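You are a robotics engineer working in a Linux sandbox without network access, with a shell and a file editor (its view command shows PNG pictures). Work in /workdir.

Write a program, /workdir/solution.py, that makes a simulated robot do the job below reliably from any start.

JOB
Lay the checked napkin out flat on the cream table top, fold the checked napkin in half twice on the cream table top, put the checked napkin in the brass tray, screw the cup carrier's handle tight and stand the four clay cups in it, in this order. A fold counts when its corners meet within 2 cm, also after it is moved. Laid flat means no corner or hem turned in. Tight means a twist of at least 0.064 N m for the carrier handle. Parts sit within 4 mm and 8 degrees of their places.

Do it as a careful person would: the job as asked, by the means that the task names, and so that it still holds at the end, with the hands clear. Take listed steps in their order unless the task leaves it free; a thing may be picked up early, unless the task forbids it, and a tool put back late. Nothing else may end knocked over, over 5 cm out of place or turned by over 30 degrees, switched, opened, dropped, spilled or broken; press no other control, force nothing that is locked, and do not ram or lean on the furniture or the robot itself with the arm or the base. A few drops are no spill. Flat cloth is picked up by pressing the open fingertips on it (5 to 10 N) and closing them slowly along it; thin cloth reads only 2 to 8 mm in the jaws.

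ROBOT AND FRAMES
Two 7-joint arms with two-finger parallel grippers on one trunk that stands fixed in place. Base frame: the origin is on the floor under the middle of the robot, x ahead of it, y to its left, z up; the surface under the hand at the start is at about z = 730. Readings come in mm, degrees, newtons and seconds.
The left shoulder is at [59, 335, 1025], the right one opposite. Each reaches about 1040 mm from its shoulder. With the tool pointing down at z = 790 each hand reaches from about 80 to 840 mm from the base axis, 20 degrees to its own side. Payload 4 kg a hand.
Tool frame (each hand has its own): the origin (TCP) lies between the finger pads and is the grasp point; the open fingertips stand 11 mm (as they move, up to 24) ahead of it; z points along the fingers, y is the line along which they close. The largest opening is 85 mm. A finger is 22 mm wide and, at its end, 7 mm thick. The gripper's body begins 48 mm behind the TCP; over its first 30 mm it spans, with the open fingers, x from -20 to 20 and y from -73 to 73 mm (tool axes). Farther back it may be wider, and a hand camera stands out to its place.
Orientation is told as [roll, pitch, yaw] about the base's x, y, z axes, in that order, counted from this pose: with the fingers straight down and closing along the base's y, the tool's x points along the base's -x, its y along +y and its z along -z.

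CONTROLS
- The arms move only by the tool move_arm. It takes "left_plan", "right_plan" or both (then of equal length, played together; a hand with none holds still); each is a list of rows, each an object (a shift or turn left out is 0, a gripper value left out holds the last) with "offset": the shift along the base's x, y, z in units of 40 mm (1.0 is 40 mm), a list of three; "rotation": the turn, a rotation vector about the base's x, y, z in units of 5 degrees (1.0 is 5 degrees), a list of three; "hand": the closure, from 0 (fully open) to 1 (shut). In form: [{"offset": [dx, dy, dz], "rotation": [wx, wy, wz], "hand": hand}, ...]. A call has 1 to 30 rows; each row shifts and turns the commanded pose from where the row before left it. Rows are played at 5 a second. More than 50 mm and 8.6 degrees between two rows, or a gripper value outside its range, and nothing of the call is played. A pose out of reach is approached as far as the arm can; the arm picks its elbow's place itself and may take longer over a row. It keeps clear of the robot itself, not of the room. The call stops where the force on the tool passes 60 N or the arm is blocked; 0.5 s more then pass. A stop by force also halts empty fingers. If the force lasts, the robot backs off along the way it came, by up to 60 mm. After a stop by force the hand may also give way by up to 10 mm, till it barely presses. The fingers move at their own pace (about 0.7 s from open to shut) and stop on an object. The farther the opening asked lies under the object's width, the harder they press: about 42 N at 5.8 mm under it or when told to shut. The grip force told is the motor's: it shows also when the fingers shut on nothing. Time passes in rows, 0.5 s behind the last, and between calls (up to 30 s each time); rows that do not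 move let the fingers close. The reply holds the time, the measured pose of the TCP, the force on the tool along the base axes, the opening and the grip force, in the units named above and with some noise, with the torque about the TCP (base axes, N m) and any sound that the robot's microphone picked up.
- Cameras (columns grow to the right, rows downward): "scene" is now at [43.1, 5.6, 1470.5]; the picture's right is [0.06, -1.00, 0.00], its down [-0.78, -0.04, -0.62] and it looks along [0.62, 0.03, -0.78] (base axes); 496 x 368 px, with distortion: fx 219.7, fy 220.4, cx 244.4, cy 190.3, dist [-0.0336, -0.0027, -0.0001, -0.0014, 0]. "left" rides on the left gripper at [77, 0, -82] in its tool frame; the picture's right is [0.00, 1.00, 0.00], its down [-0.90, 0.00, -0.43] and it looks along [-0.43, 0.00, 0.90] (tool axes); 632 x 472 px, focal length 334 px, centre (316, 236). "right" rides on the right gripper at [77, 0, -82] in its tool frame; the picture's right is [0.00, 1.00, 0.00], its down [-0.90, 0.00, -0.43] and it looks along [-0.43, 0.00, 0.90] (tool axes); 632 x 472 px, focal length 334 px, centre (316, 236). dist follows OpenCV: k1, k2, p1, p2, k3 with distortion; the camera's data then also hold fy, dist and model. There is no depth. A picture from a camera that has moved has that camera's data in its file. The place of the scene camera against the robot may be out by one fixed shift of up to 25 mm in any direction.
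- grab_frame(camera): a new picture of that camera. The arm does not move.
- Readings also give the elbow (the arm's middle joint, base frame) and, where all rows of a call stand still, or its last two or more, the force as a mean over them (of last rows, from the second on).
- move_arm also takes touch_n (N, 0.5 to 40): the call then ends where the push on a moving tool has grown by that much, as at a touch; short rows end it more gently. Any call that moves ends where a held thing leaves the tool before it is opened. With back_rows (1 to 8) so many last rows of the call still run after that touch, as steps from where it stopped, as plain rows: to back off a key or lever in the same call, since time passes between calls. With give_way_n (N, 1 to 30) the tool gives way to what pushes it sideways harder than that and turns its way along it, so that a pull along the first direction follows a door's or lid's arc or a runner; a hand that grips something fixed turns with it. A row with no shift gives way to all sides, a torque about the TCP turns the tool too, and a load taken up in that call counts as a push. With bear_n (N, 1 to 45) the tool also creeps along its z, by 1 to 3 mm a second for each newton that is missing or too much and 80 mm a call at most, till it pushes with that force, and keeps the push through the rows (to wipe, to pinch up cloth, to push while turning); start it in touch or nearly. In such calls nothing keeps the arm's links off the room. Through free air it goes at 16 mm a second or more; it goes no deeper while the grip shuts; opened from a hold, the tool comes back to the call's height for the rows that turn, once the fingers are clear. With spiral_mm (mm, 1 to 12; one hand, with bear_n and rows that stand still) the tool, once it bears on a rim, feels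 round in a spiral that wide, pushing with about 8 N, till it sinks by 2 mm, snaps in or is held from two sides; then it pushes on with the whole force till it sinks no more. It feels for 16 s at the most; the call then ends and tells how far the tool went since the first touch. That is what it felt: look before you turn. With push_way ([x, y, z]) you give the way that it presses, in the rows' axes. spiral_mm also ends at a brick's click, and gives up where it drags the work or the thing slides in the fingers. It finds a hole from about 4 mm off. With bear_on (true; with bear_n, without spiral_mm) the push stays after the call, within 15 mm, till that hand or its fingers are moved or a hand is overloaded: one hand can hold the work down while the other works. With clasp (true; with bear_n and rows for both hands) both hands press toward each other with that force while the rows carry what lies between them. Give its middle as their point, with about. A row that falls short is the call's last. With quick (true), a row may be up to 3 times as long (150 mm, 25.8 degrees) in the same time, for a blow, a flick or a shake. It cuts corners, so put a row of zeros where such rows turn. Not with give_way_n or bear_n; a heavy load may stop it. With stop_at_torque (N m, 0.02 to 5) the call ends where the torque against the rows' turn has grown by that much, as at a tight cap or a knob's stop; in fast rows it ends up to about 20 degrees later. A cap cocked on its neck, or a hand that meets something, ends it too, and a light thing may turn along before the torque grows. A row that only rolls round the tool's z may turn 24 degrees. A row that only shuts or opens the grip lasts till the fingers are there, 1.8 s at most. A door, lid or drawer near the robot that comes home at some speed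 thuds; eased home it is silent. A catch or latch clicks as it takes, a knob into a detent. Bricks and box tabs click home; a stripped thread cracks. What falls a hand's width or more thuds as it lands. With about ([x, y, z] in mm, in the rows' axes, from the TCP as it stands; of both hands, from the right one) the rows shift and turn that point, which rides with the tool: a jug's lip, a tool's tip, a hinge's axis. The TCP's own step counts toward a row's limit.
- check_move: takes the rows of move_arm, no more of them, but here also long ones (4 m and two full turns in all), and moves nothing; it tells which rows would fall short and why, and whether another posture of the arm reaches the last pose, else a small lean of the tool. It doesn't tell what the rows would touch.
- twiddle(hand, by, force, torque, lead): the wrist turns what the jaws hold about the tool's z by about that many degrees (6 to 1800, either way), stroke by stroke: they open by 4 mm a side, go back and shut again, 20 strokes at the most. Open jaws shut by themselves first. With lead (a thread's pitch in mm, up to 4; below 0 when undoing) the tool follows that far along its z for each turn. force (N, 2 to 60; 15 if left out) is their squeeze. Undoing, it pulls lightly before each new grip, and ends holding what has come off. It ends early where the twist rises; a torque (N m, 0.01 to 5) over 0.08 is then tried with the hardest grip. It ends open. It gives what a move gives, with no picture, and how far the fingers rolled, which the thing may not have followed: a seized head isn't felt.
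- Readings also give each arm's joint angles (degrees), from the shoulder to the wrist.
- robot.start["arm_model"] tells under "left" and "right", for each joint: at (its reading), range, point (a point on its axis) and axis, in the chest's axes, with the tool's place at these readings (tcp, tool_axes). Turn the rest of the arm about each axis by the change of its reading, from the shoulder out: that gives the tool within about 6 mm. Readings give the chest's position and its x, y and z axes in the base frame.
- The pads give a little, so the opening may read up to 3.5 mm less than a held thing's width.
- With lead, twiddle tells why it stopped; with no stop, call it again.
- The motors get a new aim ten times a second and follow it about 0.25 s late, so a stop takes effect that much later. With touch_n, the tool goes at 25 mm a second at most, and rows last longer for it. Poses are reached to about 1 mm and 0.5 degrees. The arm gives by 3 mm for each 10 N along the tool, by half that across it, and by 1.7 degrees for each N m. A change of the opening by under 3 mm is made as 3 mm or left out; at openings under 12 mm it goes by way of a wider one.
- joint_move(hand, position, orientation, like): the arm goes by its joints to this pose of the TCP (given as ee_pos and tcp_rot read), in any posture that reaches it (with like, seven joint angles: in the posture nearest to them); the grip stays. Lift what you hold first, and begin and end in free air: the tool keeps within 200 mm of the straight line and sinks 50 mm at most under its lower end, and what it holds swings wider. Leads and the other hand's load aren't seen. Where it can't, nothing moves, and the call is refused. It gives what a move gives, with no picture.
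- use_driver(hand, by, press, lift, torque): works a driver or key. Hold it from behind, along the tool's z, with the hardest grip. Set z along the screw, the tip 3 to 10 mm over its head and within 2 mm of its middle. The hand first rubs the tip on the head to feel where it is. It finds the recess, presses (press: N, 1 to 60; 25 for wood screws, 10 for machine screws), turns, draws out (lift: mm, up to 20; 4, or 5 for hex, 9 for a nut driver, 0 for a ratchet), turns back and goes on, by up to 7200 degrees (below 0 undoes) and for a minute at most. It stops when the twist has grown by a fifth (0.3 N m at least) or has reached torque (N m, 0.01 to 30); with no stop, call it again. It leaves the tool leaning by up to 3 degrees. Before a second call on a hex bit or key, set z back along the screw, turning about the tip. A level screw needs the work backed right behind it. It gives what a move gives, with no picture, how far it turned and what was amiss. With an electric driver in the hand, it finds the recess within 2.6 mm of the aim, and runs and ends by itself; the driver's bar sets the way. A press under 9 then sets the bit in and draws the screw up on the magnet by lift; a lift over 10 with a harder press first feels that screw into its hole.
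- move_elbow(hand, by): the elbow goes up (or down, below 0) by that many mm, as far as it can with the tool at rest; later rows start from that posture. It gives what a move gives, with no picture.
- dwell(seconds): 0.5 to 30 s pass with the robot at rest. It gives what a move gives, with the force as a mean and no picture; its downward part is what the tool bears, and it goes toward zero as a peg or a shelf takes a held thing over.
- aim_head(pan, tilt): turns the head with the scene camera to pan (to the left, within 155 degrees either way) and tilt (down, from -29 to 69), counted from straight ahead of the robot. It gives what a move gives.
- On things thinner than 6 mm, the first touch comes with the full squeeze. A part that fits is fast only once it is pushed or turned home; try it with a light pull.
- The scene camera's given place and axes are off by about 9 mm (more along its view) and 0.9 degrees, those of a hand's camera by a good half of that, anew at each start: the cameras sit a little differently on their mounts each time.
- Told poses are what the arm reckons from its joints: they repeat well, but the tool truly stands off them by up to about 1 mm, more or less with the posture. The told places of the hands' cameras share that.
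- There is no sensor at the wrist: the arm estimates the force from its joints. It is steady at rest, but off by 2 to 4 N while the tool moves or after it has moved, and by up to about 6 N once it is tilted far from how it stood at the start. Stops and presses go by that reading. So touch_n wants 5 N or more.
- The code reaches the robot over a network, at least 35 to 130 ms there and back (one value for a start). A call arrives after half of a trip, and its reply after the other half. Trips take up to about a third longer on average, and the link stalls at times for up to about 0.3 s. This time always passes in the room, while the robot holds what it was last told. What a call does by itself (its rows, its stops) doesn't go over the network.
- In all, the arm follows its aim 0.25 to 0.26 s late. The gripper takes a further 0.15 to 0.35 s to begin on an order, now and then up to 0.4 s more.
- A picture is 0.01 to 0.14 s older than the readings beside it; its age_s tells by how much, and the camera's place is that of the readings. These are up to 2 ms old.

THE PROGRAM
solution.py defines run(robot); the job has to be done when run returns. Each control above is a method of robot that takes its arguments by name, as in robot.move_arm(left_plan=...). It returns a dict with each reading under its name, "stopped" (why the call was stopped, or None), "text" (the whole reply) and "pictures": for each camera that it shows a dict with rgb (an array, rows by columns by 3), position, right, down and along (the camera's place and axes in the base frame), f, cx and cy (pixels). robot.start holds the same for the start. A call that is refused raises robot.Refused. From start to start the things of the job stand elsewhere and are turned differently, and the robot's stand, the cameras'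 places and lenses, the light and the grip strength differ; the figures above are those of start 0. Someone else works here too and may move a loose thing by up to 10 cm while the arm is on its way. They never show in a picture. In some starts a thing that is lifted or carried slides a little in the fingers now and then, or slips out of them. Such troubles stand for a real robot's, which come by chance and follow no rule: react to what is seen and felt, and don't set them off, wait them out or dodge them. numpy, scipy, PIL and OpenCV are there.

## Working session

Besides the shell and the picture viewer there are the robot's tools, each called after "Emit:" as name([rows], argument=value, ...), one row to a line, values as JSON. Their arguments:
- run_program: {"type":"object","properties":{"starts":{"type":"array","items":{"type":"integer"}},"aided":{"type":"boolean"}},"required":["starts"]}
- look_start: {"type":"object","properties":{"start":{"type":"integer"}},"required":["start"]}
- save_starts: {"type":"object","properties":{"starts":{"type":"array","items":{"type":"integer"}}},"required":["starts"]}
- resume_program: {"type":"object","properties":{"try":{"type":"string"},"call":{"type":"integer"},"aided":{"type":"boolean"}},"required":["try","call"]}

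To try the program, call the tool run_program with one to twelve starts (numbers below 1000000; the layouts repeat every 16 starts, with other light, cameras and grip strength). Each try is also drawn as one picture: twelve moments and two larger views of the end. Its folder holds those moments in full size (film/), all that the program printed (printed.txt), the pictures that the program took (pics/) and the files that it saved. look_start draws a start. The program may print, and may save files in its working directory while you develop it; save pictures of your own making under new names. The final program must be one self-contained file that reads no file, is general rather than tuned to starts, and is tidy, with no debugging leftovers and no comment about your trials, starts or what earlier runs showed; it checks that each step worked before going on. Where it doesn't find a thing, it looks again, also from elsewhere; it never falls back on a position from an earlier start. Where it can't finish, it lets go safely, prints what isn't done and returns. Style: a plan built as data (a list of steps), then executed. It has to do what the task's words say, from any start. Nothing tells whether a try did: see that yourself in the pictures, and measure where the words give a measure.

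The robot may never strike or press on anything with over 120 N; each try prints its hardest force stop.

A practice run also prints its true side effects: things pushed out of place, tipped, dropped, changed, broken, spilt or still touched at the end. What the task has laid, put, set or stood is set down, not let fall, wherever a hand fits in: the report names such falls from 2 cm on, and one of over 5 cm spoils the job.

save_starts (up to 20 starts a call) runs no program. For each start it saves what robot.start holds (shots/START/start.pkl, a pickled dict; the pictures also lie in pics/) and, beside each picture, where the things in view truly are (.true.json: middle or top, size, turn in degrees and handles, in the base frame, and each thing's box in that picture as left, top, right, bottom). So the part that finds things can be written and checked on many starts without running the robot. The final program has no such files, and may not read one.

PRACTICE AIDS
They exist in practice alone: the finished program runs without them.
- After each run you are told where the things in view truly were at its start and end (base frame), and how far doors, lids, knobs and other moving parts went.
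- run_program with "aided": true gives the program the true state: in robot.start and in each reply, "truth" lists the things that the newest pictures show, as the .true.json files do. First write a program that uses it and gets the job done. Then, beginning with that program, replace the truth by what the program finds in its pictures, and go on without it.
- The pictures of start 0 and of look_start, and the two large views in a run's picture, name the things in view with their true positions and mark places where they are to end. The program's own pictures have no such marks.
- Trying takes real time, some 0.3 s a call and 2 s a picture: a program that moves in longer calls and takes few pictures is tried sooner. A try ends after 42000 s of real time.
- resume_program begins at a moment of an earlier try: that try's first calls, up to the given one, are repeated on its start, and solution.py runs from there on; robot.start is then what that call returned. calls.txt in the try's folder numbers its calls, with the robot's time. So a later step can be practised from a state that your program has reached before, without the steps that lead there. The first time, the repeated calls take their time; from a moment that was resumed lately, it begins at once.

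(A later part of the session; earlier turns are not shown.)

```bash
cd /workdir; cat src/devrun.py src/exp2.py src/dev2.py; cat solution.py; cat tools/naps.py tools/shots.py; ls runs | tail -30
```

```text
"""Development wrapper: runs steps with logging; keeps the cell's state for resumed tries."""
import sys, traceback, copy, glob
from dev2 import *
import find, cell as cellmod, cloth
from cloth import *
def r0(a): return np.round(np.array(a,float)).astype(int).tolist()
def log(*a): print(*[str(x).replace(', ',',') for x in a],flush=True)
def wrapf(mod,name,after=None,before=None):
    f=getattr(mod,name)
    def g(*a,**k):
        if before: before(*a,**k)
        try: r=f(*a,**k)
        except Trouble:
            if after and getattr(after,'always',0): after(None,*a,**k)
            raise
        if after: after(r,*a,**k)
        return r
    setattr(mod,name,g)
def save(c):
    st={k:v for k,v in c.__dict__.items() if k not in('rig',)}
    pickle.dump({k:v for k,v in st.items() if k not in('last_look','napkin')},open('state.pkl','wb')); pickle.dump((c.mounts,c.rig.truth),open('mounts.pkl','wb'))
    os.makedirs('states',exist_ok=True); pickle.dump({k:v for k,v in st.items() if k not in('last_look','napkin')},open(f'states/{c.rig.n:03d}.pkl','wb'))
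def nap_after(n,c,*a,**k):
    d=c.rig; t=d.truth.get('checked napkin',[None])[0]; save(c)
    log(f"[{d.n}] t={d.reading['time_s']:.0f} rt={time.time()-d.t0:.0f} nap {n.spread:.2f} sides{r0(side_lengths(n.quadrangle()))} blunt{r0(n.blunt())}",
        f"box{r0(side_lengths(n.box())[:2])}",t and f"| {t['lies_open']} {r0(np.array(t['own_corners'])-c.table)} gaps{sorted(r0([np.linalg.norm(np.subtract(a,b)) for a,b in combinations(t['own_corners'],2)]))}")
def pinch_after(r,c,poses,*a,**k):
    d=c.rig; log('   pinch',*[f"{s[0]}{r0(p.tip[:2]-c.table[:2])} y{p.yaw%360:.0f} l{np.linalg.norm(p.lean):.0f} w{d.width(s)} f{d.reading[s+'_grasp_force']:.0f}" for s,p in poses.items()])
pinch_after.always=1
wrapf(cloth,'see_napkin',nap_after); wrapf(cloth,'pinch',pinch_after)
def lay_after(r,c,poses,lead): log('   laid',lead,'span',round(apart(c.rig.pose(LEFT).tip,c.rig.pose(RIGHT).tip)-14))
wrapf(cloth,'lay_hem',lay_after)
def start(robot,state=None):
    c=Cell(DevRig(robot))
    if state: c.__dict__.update(pickle.load(open('/workdir/runs/'+state,'rb')))
    return c
def steps(c,*fs):
    for f in fs:
        try: f(c)
        except Trouble as e: log('TROUBLE in',f.__name__,e); return False
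        except Exception: traceback.print_exc(file=sys.stdout); return False
        save(c); log(f"[{c.rig.n}] t={c.rig.reading['time_s']:.0f} rt={time.time()-c.rig.t0:.0f} done {f.__name__}")
    return True
from devrun import *
def runno(): return int(os.getcwd().split('/')[-1].split('_')[0])
def phase(c,tag,cam='scene',lead=0):
    d=c.rig; d.pic(cam); l,r=d.pose(LEFT).tip,d.pose(RIGHT).tip; m=at_height((l+r)/2,730)
    k=d.corners(); g=sorted(r0([np.linalg.norm(a-b) for a,b in combinations(k,2)]))
    log(f"  [{d.n}] rt{time.time()-d.t0:.0f} {tag} z{l[2]-730:.0f} w{d.width(LEFT)}/{d.width(RIGHT)}",r0(k-m),g[-1] if g[-1]<100 else '')
def strip_points(c,allow=3,inl=12,inr=12):
    corners=c.napkin.quadrangle(); along=unit(corners[2]-corners[3]); across=np.cross(UP,along)
    left=cloth_middle(c.last_look,corners,17)+(17-inl)*across-allow*along
    width=(corners[2:]-corners[:2]).mean(0)@across
    return left,left-(width-inl-inr)*across
def do_pinch(c,poses,force=7,height=3,rows=None):
    over=lambda mm:{s:p.but(tip=at_height(p.tip,730+mm)) for s,p in poses.items()}
    c.travel(over(60)); c.rig.reach(Leg(over(height),speed=140))
    c.rig.call('move_arm',bear_n=force,**{f'{s}_plan':rows or [{},{},{'hand':1.},{}] for s in poses})
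"""Development rig: logs calls, saves pictures with truth."""
import json, os, time, pickle
import numpy as np
from motion import *
def startno(): return int(os.getcwd().split('start')[-1].split('_')[0])
class DevRig(Rig):
    def __init__(s,robot):
        super().__init__(robot); s.n=0; s.truth={}; s.t0=time.time(); s.take(robot.start)
        if 'left_ee_pos' not in s.reading: s.call('dwell',seconds=0.5)
    def take(s,r):
        by={}
        for t in r.get('truth') or []: by.setdefault(t['name'],[]).append(t)
        s.truth.update(by)
    def call(s,control,**k):
        r=super().call(control,**k); s.n+=1; s.take(r)
        if r.get('stopped') and 'as was asked' not in r['stopped']: print('  stopped:',r['stopped'][:150])
        for cam,p in r.get('pictures',{}).items():
            os.makedirs('shots',exist_ok=True)
            pickle.dump({'pic':p,'cam':cam,'truth':r.get('truth'),'reading':{k:v for k,v in s.reading.items() if k not in('pictures','text','truth','arm_model')}},open(f'shots/{s.n:03d}_{cam}.pkl','wb'))
        return r
    def move(s,*legs,**k):
        st=super().move(*legs,**k)
        off=max(np.linalg.norm(s.pose(a).tip-g.tip) for a,g in legs[-1].goals.items())
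        if off>10 and not k: print('  SHORT by',round(off),[l[:300] for l in s.reading['text'].split('\n') if not l.startswith(('left_','right_','chest','head','time_s','truth'))][:3],[np.round(s.pose(a).tip).tolist() for a in(LEFT,RIGHT)],s.reading['left_joint angles'])
        return st
    def pic(s,cam): return s.call('grab_frame',camera=cam)['pictures'][cam]
    def thing(s,name): return s.truth[name][0]
    def corners(s): return np.array(s.thing('checked napkin')['own_corners'])
    def show(s,tag,arms=(LEFT,RIGHT),nap=True):
        o=f"[{s.n}] t={s.reading['time_s']} rt={time.time()-s.t0:.0f} {tag}:"
        for a in arms:
            p=s.pose(a); r=s.reading
            o+=f" {a[0].upper()}{np.round(p.tip).astype(int).tolist()} y{p.yaw:.0f} l{np.linalg.norm(p.lean):.0f} w{r[a+'_width']} F{np.round(r[a+'_wrist_force']).astype(int).tolist()} j3={r[a+'_joint angles'][2]:.0f} ey={r[a+'_elbow'][1]:.0f}"
        if nap: o+=f" nap{s.corners().astype(int).tolist()} {s.thing('checked napkin')['lies_open']}"
        print(o.replace(', ',','))
import sys; sys.path.insert(0,'/workdir/src')
from exp2 import *
V=[dict(op=36,ins=5,lean=6),dict(op=26,ins=17,lean=0),dict(op=30,ins=4,lean=16)]
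def run(robot):
    c=start(robot,'028_start5/states/057.pkl'); d=c.rig; v=V[(runno()-32)%len(V)]; log(v)
    _,right,left,_=find_napkin(c.look(RIGHT),c.table,734).quadrangle(); across=unit(left-right); inside=v['ins']*np.cross(UP,across)
    left,right=left-13*across+inside,right+15*across+inside
    hold=Hold(apart(left,right),(180,0)); line=azimuth(left-right); mid=(left+right)/2
    log('  before',r0(d.corners()-mid))
    do_pinch(c,{s:p.but(lean=v['lean']*np.cross(UP,across)) for s,p in hold.poses(mid,line,v['op']).items()},7,6); d.pic(RIGHT); phase(c,'pinched')
    d.move(Leg(hold.poses(at_height(mid-[20,0,0],780),line),speed=200)); d.pic(RIGHT); d.pic(LEFT)
    end=at_height([c.table[0]-60,lane(c)+70],730); lead=heading(0); hang,drag,nudge=160,70,18
    d.reach(Leg(hold.poses(at_height(mid-[80,0,0],890),line),speed=200),*hold.path(end,lead,[(hang+drag,hang+30,240)])); phase(c,'hang')
    d.reach(*hold.path(end,lead,[(hang+drag,hang,100),(.75*hang,.72*hang,200),(45,30,200),(0,8,110)]))
    d.reach(Leg(hold.poses(end+8*UP,90,22),rows=2),Leg(hold.poses(end+8*UP),rows=2),Leg(hold.poses(end+60*UP))); phase(c,'released',RIGHT)
import sys; sys.path.insert(0,'/workdir/tools')
from napview import *
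import re
# usage: naps.py cols scale run[:n,n] ...
cols,k=int(sys.argv[1]),float(sys.argv[2]); ims=[]
for a in sys.argv[3:]:
    run,_,ns=a.partition(':'); st=pickle.load(open(f'/workdir/runs/{run}/state.pkl','rb'))
    ns=[int(n) for n in ns.split(',')] if ns else [int(m) for m in re.findall(r'^\[(\d+)\].* nap ',open(f'/workdir/runs/{run}/printed.txt').read(),re.M)]
    for n in ns:
        l,T=look(run,n,st['tints']['right']); ims.append(draw(l,st['table'],T,k,(200,210),f'{run[-6:]} {n}'))
sheet(ims,cols)
import sys,glob,pickle,cv2,numpy as np
# usage: shots.py cols width [crop=x0,y0,x1,y1] run:n,n ...
cols,w=int(sys.argv[1]),int(sys.argv[2]); ims=[]; crop=None
for a in sys.argv[3:]:
    if a.startswith('crop='): crop=[int(v) for v in a[5:].split(',')]; continue
    run,_,ns=a.partition(':'); run=glob.glob(f'/workdir/runs/{run}*')[0]
    for f in ([glob.glob(f'{run}/shots/{int(n):03d}_*')[0] for n in ns.split(',')] if ns else sorted(glob.glob(run+'/shots/*'))):
        im=pickle.load(open(f,'rb'))['pic']['rgb'][...,::-1]
        if crop: im=im[crop[1]:crop[3],crop[0]:crop[2]]
        h=int(w*im.shape[0]/im.shape[1]) if not ims else ims[0].shape[0]
        im=cv2.resize((255*(im/255)**.8).astype('u1'),(w,h),interpolation=cv2.INTER_CUBIC if w>im.shape[1] else cv2.INTER_AREA)
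        cv2.putText(im,run.split('/')[-1][:3]+' '+f.split('/')[-1][:-4],(4,14),0,.45,(0,255,255),1); ims.append(im)
while len(ims)%cols: ims.append(ims[0]*0)
cv2.imwrite('/workdir/viz/a.png',np.vstack([np.hstack(ims[i:i+cols]) for i in range(0,len(ims),cols)]))
015_start3
016_start3
017_start3
018_start3
019_start3
020_start3
021_start3
022_start3
023_start3
024_start3
025_start100
025_start101
025_start102
025_start103
025_start96
025_start97
025_start98
025_start99
026_start3
026_start7
027_start0
027_start4
028_start0
028_start5
029_start5
030_start5
031_start5
032_start5
033_start5
034_start5
```

```bash
cd /workdir; cat runs/019_start3/solution.py; echo ------; cat runs/023_start3/solution.py; echo -----; cat runs/024_start3/solution.py; cat runs/024_start3/printed.txt | tail -60
```

```text
import sys; sys.path.insert(0,'/workdir/src')
from exp import *
def run(robot):
    d=DevRig(robot); d.pic('scene')
    for k,v in d.truth.items():
        if 'carrier' in k or 'cup' in k: print(v)
    def st(tag):
        r=d.reading; print(tag,'t',r['time_s'],np.round(d.pose(LEFT).tip,1).tolist(),round(d.pose(LEFT).yaw),r['left_width'],r['left_grasp_force'],r['left_wrist_force'],r['left_wrist_torque'],r['text'].split('time_s')[0][:400].replace('\n',' '))
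        h=d.thing('carrier handle'); c=d.thing('cup carrier'); print('     ',{k:v for k,v in h.items() if k not in('name','box')},c['centre'],c['yaw'])
    h=np.array(d.thing('carrier handle')['centre']); c=np.array(d.thing('cup carrier')['centre'])
    d.move(Leg({RIGHT:Pose(np.array([450,-250,1000.]),180)}))
    d.swing(LEFT,Pose(np.array([600,250,1000.]),180)); d.pic(LEFT)
    d.move(Leg({LEFT:Pose(at_height(c-[40,0,0],860),180,width=85)})); d.pic(LEFT)
    d.move(Leg({LEFT:Pose(at_height(h-[40,0,0],910),180,width=85)})); d.pic(LEFT)
    d.move(Leg({LEFT:Pose(at_height(h,880),180,width=50)}),Leg({LEFT:Pose(at_height(h,830),180)},speed=120)); d.pic(LEFT)
    d.call('move_arm',left_plan=[{'hand':1.0}]); st('grip'); d.pic(LEFT)
    d.move(Leg({LEFT:Pose(at_height(h,920),180)}),Leg({LEFT:Pose(at_height(c,920),180)}),Leg({LEFT:Pose(at_height(c,882),180)},speed=100)); d.pic(LEFT); st('over')
    d.move(Leg({LEFT:Pose(at_height(c,855),180)},speed=25),touch_n=5); st('touch'); d.pic(LEFT)
------
import sys; sys.path.insert(0,'/workdir/src')
from exp import *
def run(robot):
    d=DevRig(robot); d.pic('scene')
    def st(tag):
        r=d.reading; h=d.thing('carrier handle'); c=d.thing('cup carrier')
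        print(tag,r['time_s'],np.round(d.pose(LEFT).tip,1).tolist(),round(d.pose(LEFT).yaw),r['left_width'],'Fz',r['left_wrist_force'][2],'Tz',r['left_wrist_torque'][2],'ey',round(r['left_elbow'][1]),'|h',h['yaw'],h['foot_top_z'][0],'c',c['centre'][:2],c['yaw'])
    def roll(a,step=13.):
        n=int(np.ceil(abs(a)/step)); return [{'rotation':[0,0,a/n/5]}]*n
    d.call('move_arm',left_plan=[{'hand':closure(36)}]*2+roll(45,24)); st('back')
    stops=0
    for k in range(18):
        r=d.call('twiddle',hand=LEFT,by=180,lead=1.,torque=.12); d.pic('scene'); st('turn')
        ex={k:v for k,v in r.items() if not k.startswith(('left','right','chest','head')) and k not in('text','truth','pictures','time_s')}
        if k==0: print(r['text'][:1500])
        print('   ',ex)
        stops+=abs(r['fingers rolled'])<170
        if 225-d.pose(LEFT).yaw>3: d.call('move_arm',left_plan=roll(225-d.pose(LEFT).yaw))
        if stops>2 or abs(d.thing('cup carrier')['yaw']+84)>25: break
-----
import sys; sys.path.insert(0,'/workdir/src')
from exp import *
def about(tcp,yaw,lean,width=None):
    p=Pose(np.array(tcp,float),yaw,lean,width); return p.shifted(TCP_TO_TIP*p.axes()[:,2])
def run(robot):
    d=DevRig(robot); d.pic('scene')
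    def tz(tag):
        v=[d.call('dwell',seconds=.5)['left_wrist_torque'][2] for _ in range(12)]; d.pic('scene')
        print(tag,round(np.mean(v),3),round(np.std(v),3),d.thing('carrier handle')['yaw'],d.thing('cup carrier')['yaw'])
    roll=lambda a,n:[{'rotation':[0,0,a/n/5]}]*n
    d.call('move_arm',left_plan=roll(60,6)); d.call('move_arm',left_plan=[{'hand':1.}])
    d.call('move_arm',left_plan=roll(-6,4)); tz('twisted')
    d.call('move_arm',left_plan=[{'hand':closure(40)}]); tz('free')
    p=d.pose(LEFT); d.move(Leg({LEFT:p.shifted([0,0,90])}))
    d.move(Leg({LEFT:Pose(np.array([560,120,900.]),180,width=68),RIGHT:Pose(np.array([520,-120,960.]),180)}))
    r=Rotation.from_matrix(np.array([[0,0,1.],[1,0,0],[0,1,0]]).T@TOOL_DOWN).as_euler('xyz',degrees=True)
    try:
        d.call('joint_move',hand=RIGHT,position=[560,-130,940],orientation=r.tolist()); d.pic(RIGHT)
        d.move(Leg({LEFT:Pose(np.array([560,120,900.]),90)})); d.pic(RIGHT)
    except Exception as e: print(e)
    c=d.thing('cup carrier'); C=np.array(c['centre']); cups=[np.array(t['centre']) for t in d.truth['clay tea cup']]
    d.pic('scene'); cups=[np.array(t['centre']) for t in d.truth['clay tea cup']]; print(cups)
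    outs=sorted([wrap(c['yaw']+45+90*k) for k in range(4)],key=lambda a:-heading(a)[1])
    for cup,o in zip(sorted(cups,key=lambda p:-p[1]),outs):
        hole=C+63.6*heading(o)
        y=90 if cup[1]>380 else 180
        f=lambda p,z,y,w=None:about(at_height(p,z),y,12*heading(y),w)
        d.move(Leg({LEFT:f(cup,900,y,72)}),Leg({LEFT:f(cup,840,y)})); d.pic(LEFT)
        d.move(Leg({LEFT:f(cup,792,y)},speed=100)); d.call('move_arm',left_plan=[{'hand':1.}]); d.show('grip',(LEFT,),0)
        y2=min([(o+180+k)%360 for k in(-40,0,40)],key=lambda a:abs(a-150))
        d.move(Leg({LEFT:f(cup,880,y)})); d.pic(LEFT)
        d.move(Leg({LEFT:f(cup,970,y)}),Leg({LEFT:f(hole,970,y2)}),Leg({LEFT:f(hole,845,y2)},speed=150)); d.pic(LEFT)
        print(d.move(Leg({LEFT:f(hole,790,y2)},speed=25),touch_n=5)); d.show('down',(LEFT,),0); print(d.reading['left_ee_pos']); d.pic(LEFT)
        p=d.pose(LEFT); d.move(Leg({LEFT:p.but(width=70)}),Leg({LEFT:p},rows=3),Leg({LEFT:p.shifted([0,0,130])})); d.pic(LEFT); d.pic('scene')
        print(np.round(hole),[(t['centre'],t['tilt']) for t in d.truth['clay tea cup']])
twisted 0.079 0.034 -120.0 -90.0
free 0.025 0.005 -120.0 -90.0
<frozen runpy>:88: UserWarning: Gimbal lock detected. Setting third angle to zero since it is not possible to uniquely determine all angles.
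[array([569., 437., 762.]), array([604., 310., 762.]), array([685., 416., 762.]), array([702., 338., 762.])]
[42] t=336.9 rt=167 grip: L[569,441,769] y90 l12 w55.2 F[0,0,2] j3=-14 ey=404
stopped in row 11 (left hand): the force on the tool changed by as much as was asked; the commanded pose now lies on the row's line, as far along as the tool got
[47] t=347.6 rt=210 down: L[416,328,778] y275 l12 w55.2 F[3,-2,3] j3=3 ey=369
[414.9, 332.7, 801.0]
[414. 333. 753.] [([414.0, 332.0, 771.0], 0), ([604.0, 310.0, 762.0], 0), ([685.0, 416.0, 762.0], 0), ([702.0, 338.0, 762.0], 0)]
[55] t=359.0 rt=248 grip: L[685,421,769] y90 l12 w56.3 F[0,1,4] j3=-19 ey=400
stopped in row 12 (left hand): the force on the tool changed by as much as was asked; the commanded pose now lies on the row's line, as far along as the tool got
[60] t=368.1 rt=286 down: L[499,332,778] y185 l12 w56.3 F[0,-2,3] j3=-6 ey=360
[503.9, 332.5, 800.8]
[504. 333. 753.] [([415.0, 332.0, 771.0], 0), ([604.0, 310.0, 762.0], 0), ([503.0, 332.0, 771.0], 0), ([702.0, 338.0, 762.0], 0)]
[68] t=376.3 rt=315 grip: L[697,338,770] y180 l12 w56.3 F[-2,0,1] j3=-4 ey=346
  SHORT by 234 
stopped in row 30 (left hand): the force on the tool changed by as much as was asked; the commanded pose now lies on the row's line, as far along as the tool got
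[73] t=387.2 rt=359 down: L[587,287,834] y155 l11 w56.3 F[1,0,1] j3=-7 ey=318
[591.2, 285.4, 857.4]
[504. 243. 753.] [([414.0, 332.0, 771.0], 0), ([604.0, 310.0, 762.0], 0), ([503.0, 332.0, 771.0], 0), ([679.0, 274.0, 753.0], 81)]
[81] t=395.1 rt=387 grip: L[599,310,769] y180 l12 w56.3 F[0,0,1] j3=-2 ey=332
stopped in row 10 (left hand): the force on the tool changed by as much as was asked; the commanded pose now lies on the row's line, as far along as the tool got
[86] t=403.2 rt=420 down: L[415,248,782] y85 l12 w56.3 F[1,1,0] j3=-17 ey=292
[414.6, 243.4, 804.5]
[414. 243. 753.] [([414.0, 332.0, 771.0], 0), ([414.0, 244.0, 771.0], 0), ([503.0, 332.0, 771.0], 0), ([681.0, 458.0, 753.0], 82)]
```

```bash
cd /workdir; cat runs/019_start3/printed.txt | cut -c1-700; echo; cat runs/023_start3/printed.txt | cut -c1-900; ls runs/023_start3 runs/024_start3; cat tools/testfind.py tools/data.py tools/truth_summary.py
```

```text
[{'name': 'cup carrier', 'centre': [458.0, 289.0, 753.0], 'size': [160.0, 160.0, 46.0], 'yaw': -83.0, 'tilt': 0, 'foot_top_z': [730.0, 776.0]}]
[{'name': 'clay tea cup', 'centre': [569.0, 437.0, 762.0], 'size': [57.0, 57.0, 64.0], 'yaw': 108.0, 'tilt': 0, 'foot_top_z': [730.0, 794.0]}, {'name': 'clay tea cup', 'centre': [604.0, 310.0, 762.0], 'size': [57.0, 57.0, 64.0], 'yaw': 124.0, 'tilt': 0, 'foot_top_z': [730.0, 794.0]}, {'name': 'clay tea cup', 'centre': [685.0, 416.0, 762.0], 'size': [57.0, 57.0, 64.0], 'yaw': -91.0, 'tilt': 0, 'foot_top_z': [730.0, 794.0]}, {'name': 'clay tea cup', 'centre': [702.0, 338.0, 762.0], 'size': [57.0, 57.0, 64.0], 'yaw': -90.0, 'tilt': 0, 'foot_top_z': [730.0, 794.0]}]
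[{'name': 'carrier handle', 'centre': [686.0, 210.0, 793.0], 'size': [27.0, 27.0, 127.0], 'yaw': -114.0, 'tilt': 0, 'foot_top_z': [730.0, 857.0]}]
[{'name': 'carrier leaflet', 'centre': [862.0, 238.0, 863.0], 'size': [420.0, 193.0, 265.0], 'yaw': -93.0, 'tilt': 0, 'foot_top_z': [730.0, 995.0]}]
grip t 195.6 [686.1, 210.2, 829.3] 180 26.9 31.3 [0.0, 0.3, 1.9] [-0.05, 0.06, 0.16] 
      {'centre': [686.0, 210.0, 794.0], 'size': [27.0, 27.0, 127.0], 'yaw': -114.0, 'tilt': 0, 'foot_top_z': [730.0, 857.0]} [458.0, 289.0, 753.0] -83.0
over t 198.5 [457.8, 289.4, 881.7] 180 26.9 31.8 [-0.2, -0.1, 0.8] [0.08, 0.05, 0.14] 
      {'centre': [457.0, 289.0, 846.0], 'size': [27.0, 27.0, 127.0], 'yaw': -114.0, 'tilt': 1, 'foot_top_z': [782.0, 910.0]} [458.0, 289.0, 753.0] -83.0
touch t 200.2 [458.4, 288.1, 866.5] 180 26.9 31.3 [0.8, 0.0, 2.2] [0.2, 0.05, 0.12] 
      {'centre': [458.0, 288.0, 831.0], 'size': [27.0, 27.0, 127.0], 'yaw': -114.0, 'tilt': 0, 'foot_top_z': [767.0, 894.0]} [458.0, 288.0, 753.0] -84.0

back 202.3 [458.4, 288.4, 866.5] 226 36.7 Fz -0.3 Tz 0.2 ey 239 |h -114.0 767.0 c [458.0, 288.0] -84.0
turn 211.6 [457.4, 287.8, 866.0] 45 40.9 Fz 1.3 Tz -0.03 ey 371 |h 66.0 767.0 c [458.0, 288.0] -84.0
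time_s: 211.6
left_ee_pos: [457.4, 287.7, 889.5]
left_tcp_rot: [0.1, -0.1, 45.3]
left_wrist_force: [-1.0, -0.1, 1.3]
left_mean force: [-0.55, -0.1, 1.32]
left_wrist_torque: [0.06, -0.04, -0.03]
left_width: 40.9
left_grasp_force: 0.1
left_joint angles: [-11.2, 25.7, -23.6, 108.2, 13.5, 48.9, 115.5]
left_elbow: [235.0, 371.2, 1404.7]
right_ee_pos: [450.0, -250.2, 1023.7]
right_tcp_rot: [0.0, -0.3, 179.8]
right_wrist_force: [1.0, 1.3, -0.2]
right_mean force: [0.98, 1.26, -0.19]
right_wrist_torque: [-0.17, 0.09, -0.03]
right_width: 85.1
right_grasp_force: 0.0
right_joint angles: [28.0, 14.1, 21.4, 95.1, -5.4, 72.0, -5.8]
right_elbow: [155.2, -285.9, 1432.0]
chest position: [0.1, -0.0, 1024.8]
chest axes: [[1.0, 0.0, 0.0], [0.0, 1.0, 0.0], [0.0, 0.0, 1.0]]
head pan, tilt: [4.6, 55.0]
fingers rolled: 180.0
strokes: 2
    {'stopped': None, 'fingers rolled': 180.0, 'strokes': 2}
turn 224.4 [459.4, 288.8, 865.2] 45 40.9 Fz 0.9 Tz 0.15 ey 391 |h -114.0 766.0 c [458.0, 288.0] -84.0
    {'stopped': None, 'fingers rolled': 180.0, 'strokes': 2}
turn 237.5 [458.4, 287.8, 865.2] 45 40.9 Fz 1.3 Tz 0.1 ey 399 |h 66.0 766.0 c [458.0, 288.0] -84.0
    {'stopped': None, 'fingers rolled': 180.0, 'strokes': 2}
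turn 250.2 [459.5, 289.0, 864.5] 45 40.9 Fz -0.2 Tz 0.09 ey 400 |h -114.0 765.0 c [458.0, 288.0] -84.0
    {'stopped': None, 'fingers rolled': 180.0, 'strokes': 2}
turn 263.3 [458.4, 287.4, 864.4] 45 40.9 Fz 0.7 Tz 0.14 ey 401 |h 66.0 765.0 c [458.0, 288.0] -84.0
    {'stopped': None, 'fingers rolled': 180.0, 'strokes': 2}
  stopped: the twist at the wrist rose to the torque asked for
turn 284.5 [459.3, 287.6, 864.2] 103 40.9 Fz 0.8 Tz 0.2 ey 363 |h -115.0 764.0 c [459.0, 287.0] -87.0
    {'stopped': 'the twist at the wrist rose to the torque asked for', 'fingers rolled': 144.0, 'strokes': 3}
  stopped: the twist at the wrist rose to the torque asked for
turn 299.2 [459.4, 287.9, 864.5] 216 40.9 Fz 0.6 Tz 0.03 ey 299 |h -120.0 764.0 c [458.0, 287.0] -91.0
    {'stopped': 'the twist at the wrist rose to the torque asked for', 'fingers rolled': 2.0, 'strokes': 2}
  stopped: the twist at the wrist rose to the torque asked for
turn 312.2 [459.2, 287.5, 864.6] 220 40.9 Fz 0.7 Tz 0.11 ey 296 |h -124.0 764.0 c [458.0, 287.0] -97.0
    {'stopped': 'the twist at the wrist rose to the torque asked for', 'fingers rolled': 2.0, 'strokes': 2}
runs/023_start3:
calls.txt
film
film.png
pics
printed.txt
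shots
solution.py

runs/024_start3:
calls.txt
film
film.png
pics
printed.txt
shots
solution.py
import sys,time; sys.path.insert(0,'/workdir/tools')
from data import *
from find import *
def look(run,n,tint=None):
    d,m,T,rig=shot(run,n); s=d['cam']; return Look(d['pic'],m,rig.pose(s),rig.width(s),tint),T
def err(p,q): return None if p is None else np.round(np.array(p)[:2]-np.array(q)[:2],1).tolist()
if __name__=='__main__':
  for s in range(96,104):
    run=f'025_start{s}'; R,T=look(run,4); L,_=look(run,2); tb=np.array(T['cream table top'][0]['top']); o=f'{s} table {err(find_table(R),tb)}'
    for n in(7,):
        l,T=look(run,n,R.table_tint); t=find_tray(l,tb); k=T['brass tray'][0]; o+=f" tray {t and (err(t[0],k['centre']),round(wrap(t[1]-k['yaw'],90),1))}"
    for n in(6,9):
        l,T=look(run,n,L.table_tint); t=find_carrier(l,tb); k=T['cup carrier'][0]; o+=f" car {t and (err(t[0],k['centre']),round(wrap(t[1]-k['yaw'],90),1))}"
    for n in(2,6,12):
        l,T=look(run,n,L.table_tint); o+=f" h {err(find_handle(l,tb),T['carrier handle'][0]['centre'])}"
    print(o.replace(', ',',').replace('np.float64',''));o='   '
    for n in(6,12):
        l,T=look(run,n,L.table_tint); o+=' cups '+str([min((err(c,k['centre']) for k in T['clay tea cup']),key=np.linalg.norm) for c in find_cups(l,tb)])
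    print(o.replace(', ',','))
import sys,pickle,glob,os; sys.path.insert(0,'/workdir/src')
from sight import *
def shot(run,n):
    f=glob.glob(f'/workdir/runs/{run}/shots/{n:03d}_*.pkl')[0]; d=pickle.load(open(f,'rb'))
    if os.path.exists(f'/workdir/runs/{run}/mounts.pkl'): M,T=pickle.load(open(f'/workdir/runs/{run}/mounts.pkl','rb')); m=M[d['cam']]
    else: m=pickle.load(open('/workdir/viz/mounts.pkl','rb'))[(run.split('start')[1],d['cam'])]; T={}
    T=dict(T); by={}
    for t in d['truth'] or []: by.setdefault(t['name'],[]).append(t)
    for k,v in by.items():
        if len(v)>=len(T.get(k,[])): T[k]=v
    class R: start=d['reading']
    return d,m,T,Rig(R)
def ring(c,r,z,n=40): return at_height(c,z)+r*np.array([heading(a) for a in np.arange(n)*360/n])
def crop(v,pts,c,half,k=3):
    u=v.project(c); im=cv2.warpAffine((255*(v.rgb/255)**.7).astype('u1')[...,::-1].copy(),np.array([[k,0,k*(half-u[0])],[0,k,k*(half-u[1])]]),(int(2*half*k),)*2,flags=cv2.INTER_CUBIC)
    for p in v.project(pts): cv2.circle(im,tuple(int(round(q)) for q in k*(p-u+half)),1,(0,255,0),-1)
    return im
import json,glob,pickle,sys
import numpy as np
for s in map(int,sys.argv[1:]):
    d=pickle.load(open(f'shots/{s}/start.pkl','rb'))
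    things={}
    print('=== start',s,'L',d['left_ee_pos'],d['left_tcp_rot'],'R',d['right_ee_pos'],d['right_tcp_rot'],'head',d['head pan, tilt'],'chest',d['chest position'], {k:(v['rgb'].shape,v['f']) for k,v in d['pictures'].items()})
    t=json.load(open(f'shots/{s}/pics/000_scene.true.json'))
    for th in t['things']:
        print('  ',{k:v for k,v in th.items() if k not in('box','corners','tilt')})
```

View /workdir/start0/pics/000_scene.png

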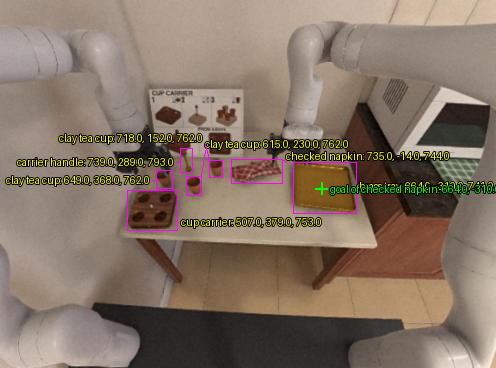

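```bash
cd /workdir; ls runs/019_start3/shots runs/024_start3/shots | tr '\n' ' '; python3 tools/shots.py 3 520 019:$(ls runs/019_start3/shots | grep left | cut -c1-3 | tail -6 | tr '\n' ',' | sed 's/,$//')
```

```text
runs/019_start3/shots: 001_scene.pkl 004_left.pkl 006_left.pkl 008_left.pkl 010_left.pkl 012_left.pkl 014_left.pkl 016_left.pkl  runs/024_start3/shots: 001_scene.pkl 017_scene.pkl 031_scene.pkl 035_right.pkl 037_right.pkl 038_scene.pkl 040_left.pkl 044_left.pkl 046_left.pkl 048_left.pkl 050_left.pkl 051_scene.pkl 053_left.pkl 057_left.pkl 059_left.pkl 061_left.pkl 063_left.pkl 064_scene.pkl 066_left.pkl 070_left.pkl 072_left.pkl 074_left.pkl 076_left.pkl 077_scene.pkl 079_left.pkl 083_left.pkl 085_left.pkl 087_left.pkl 089_left.pkl 090_scene.pkl 
```

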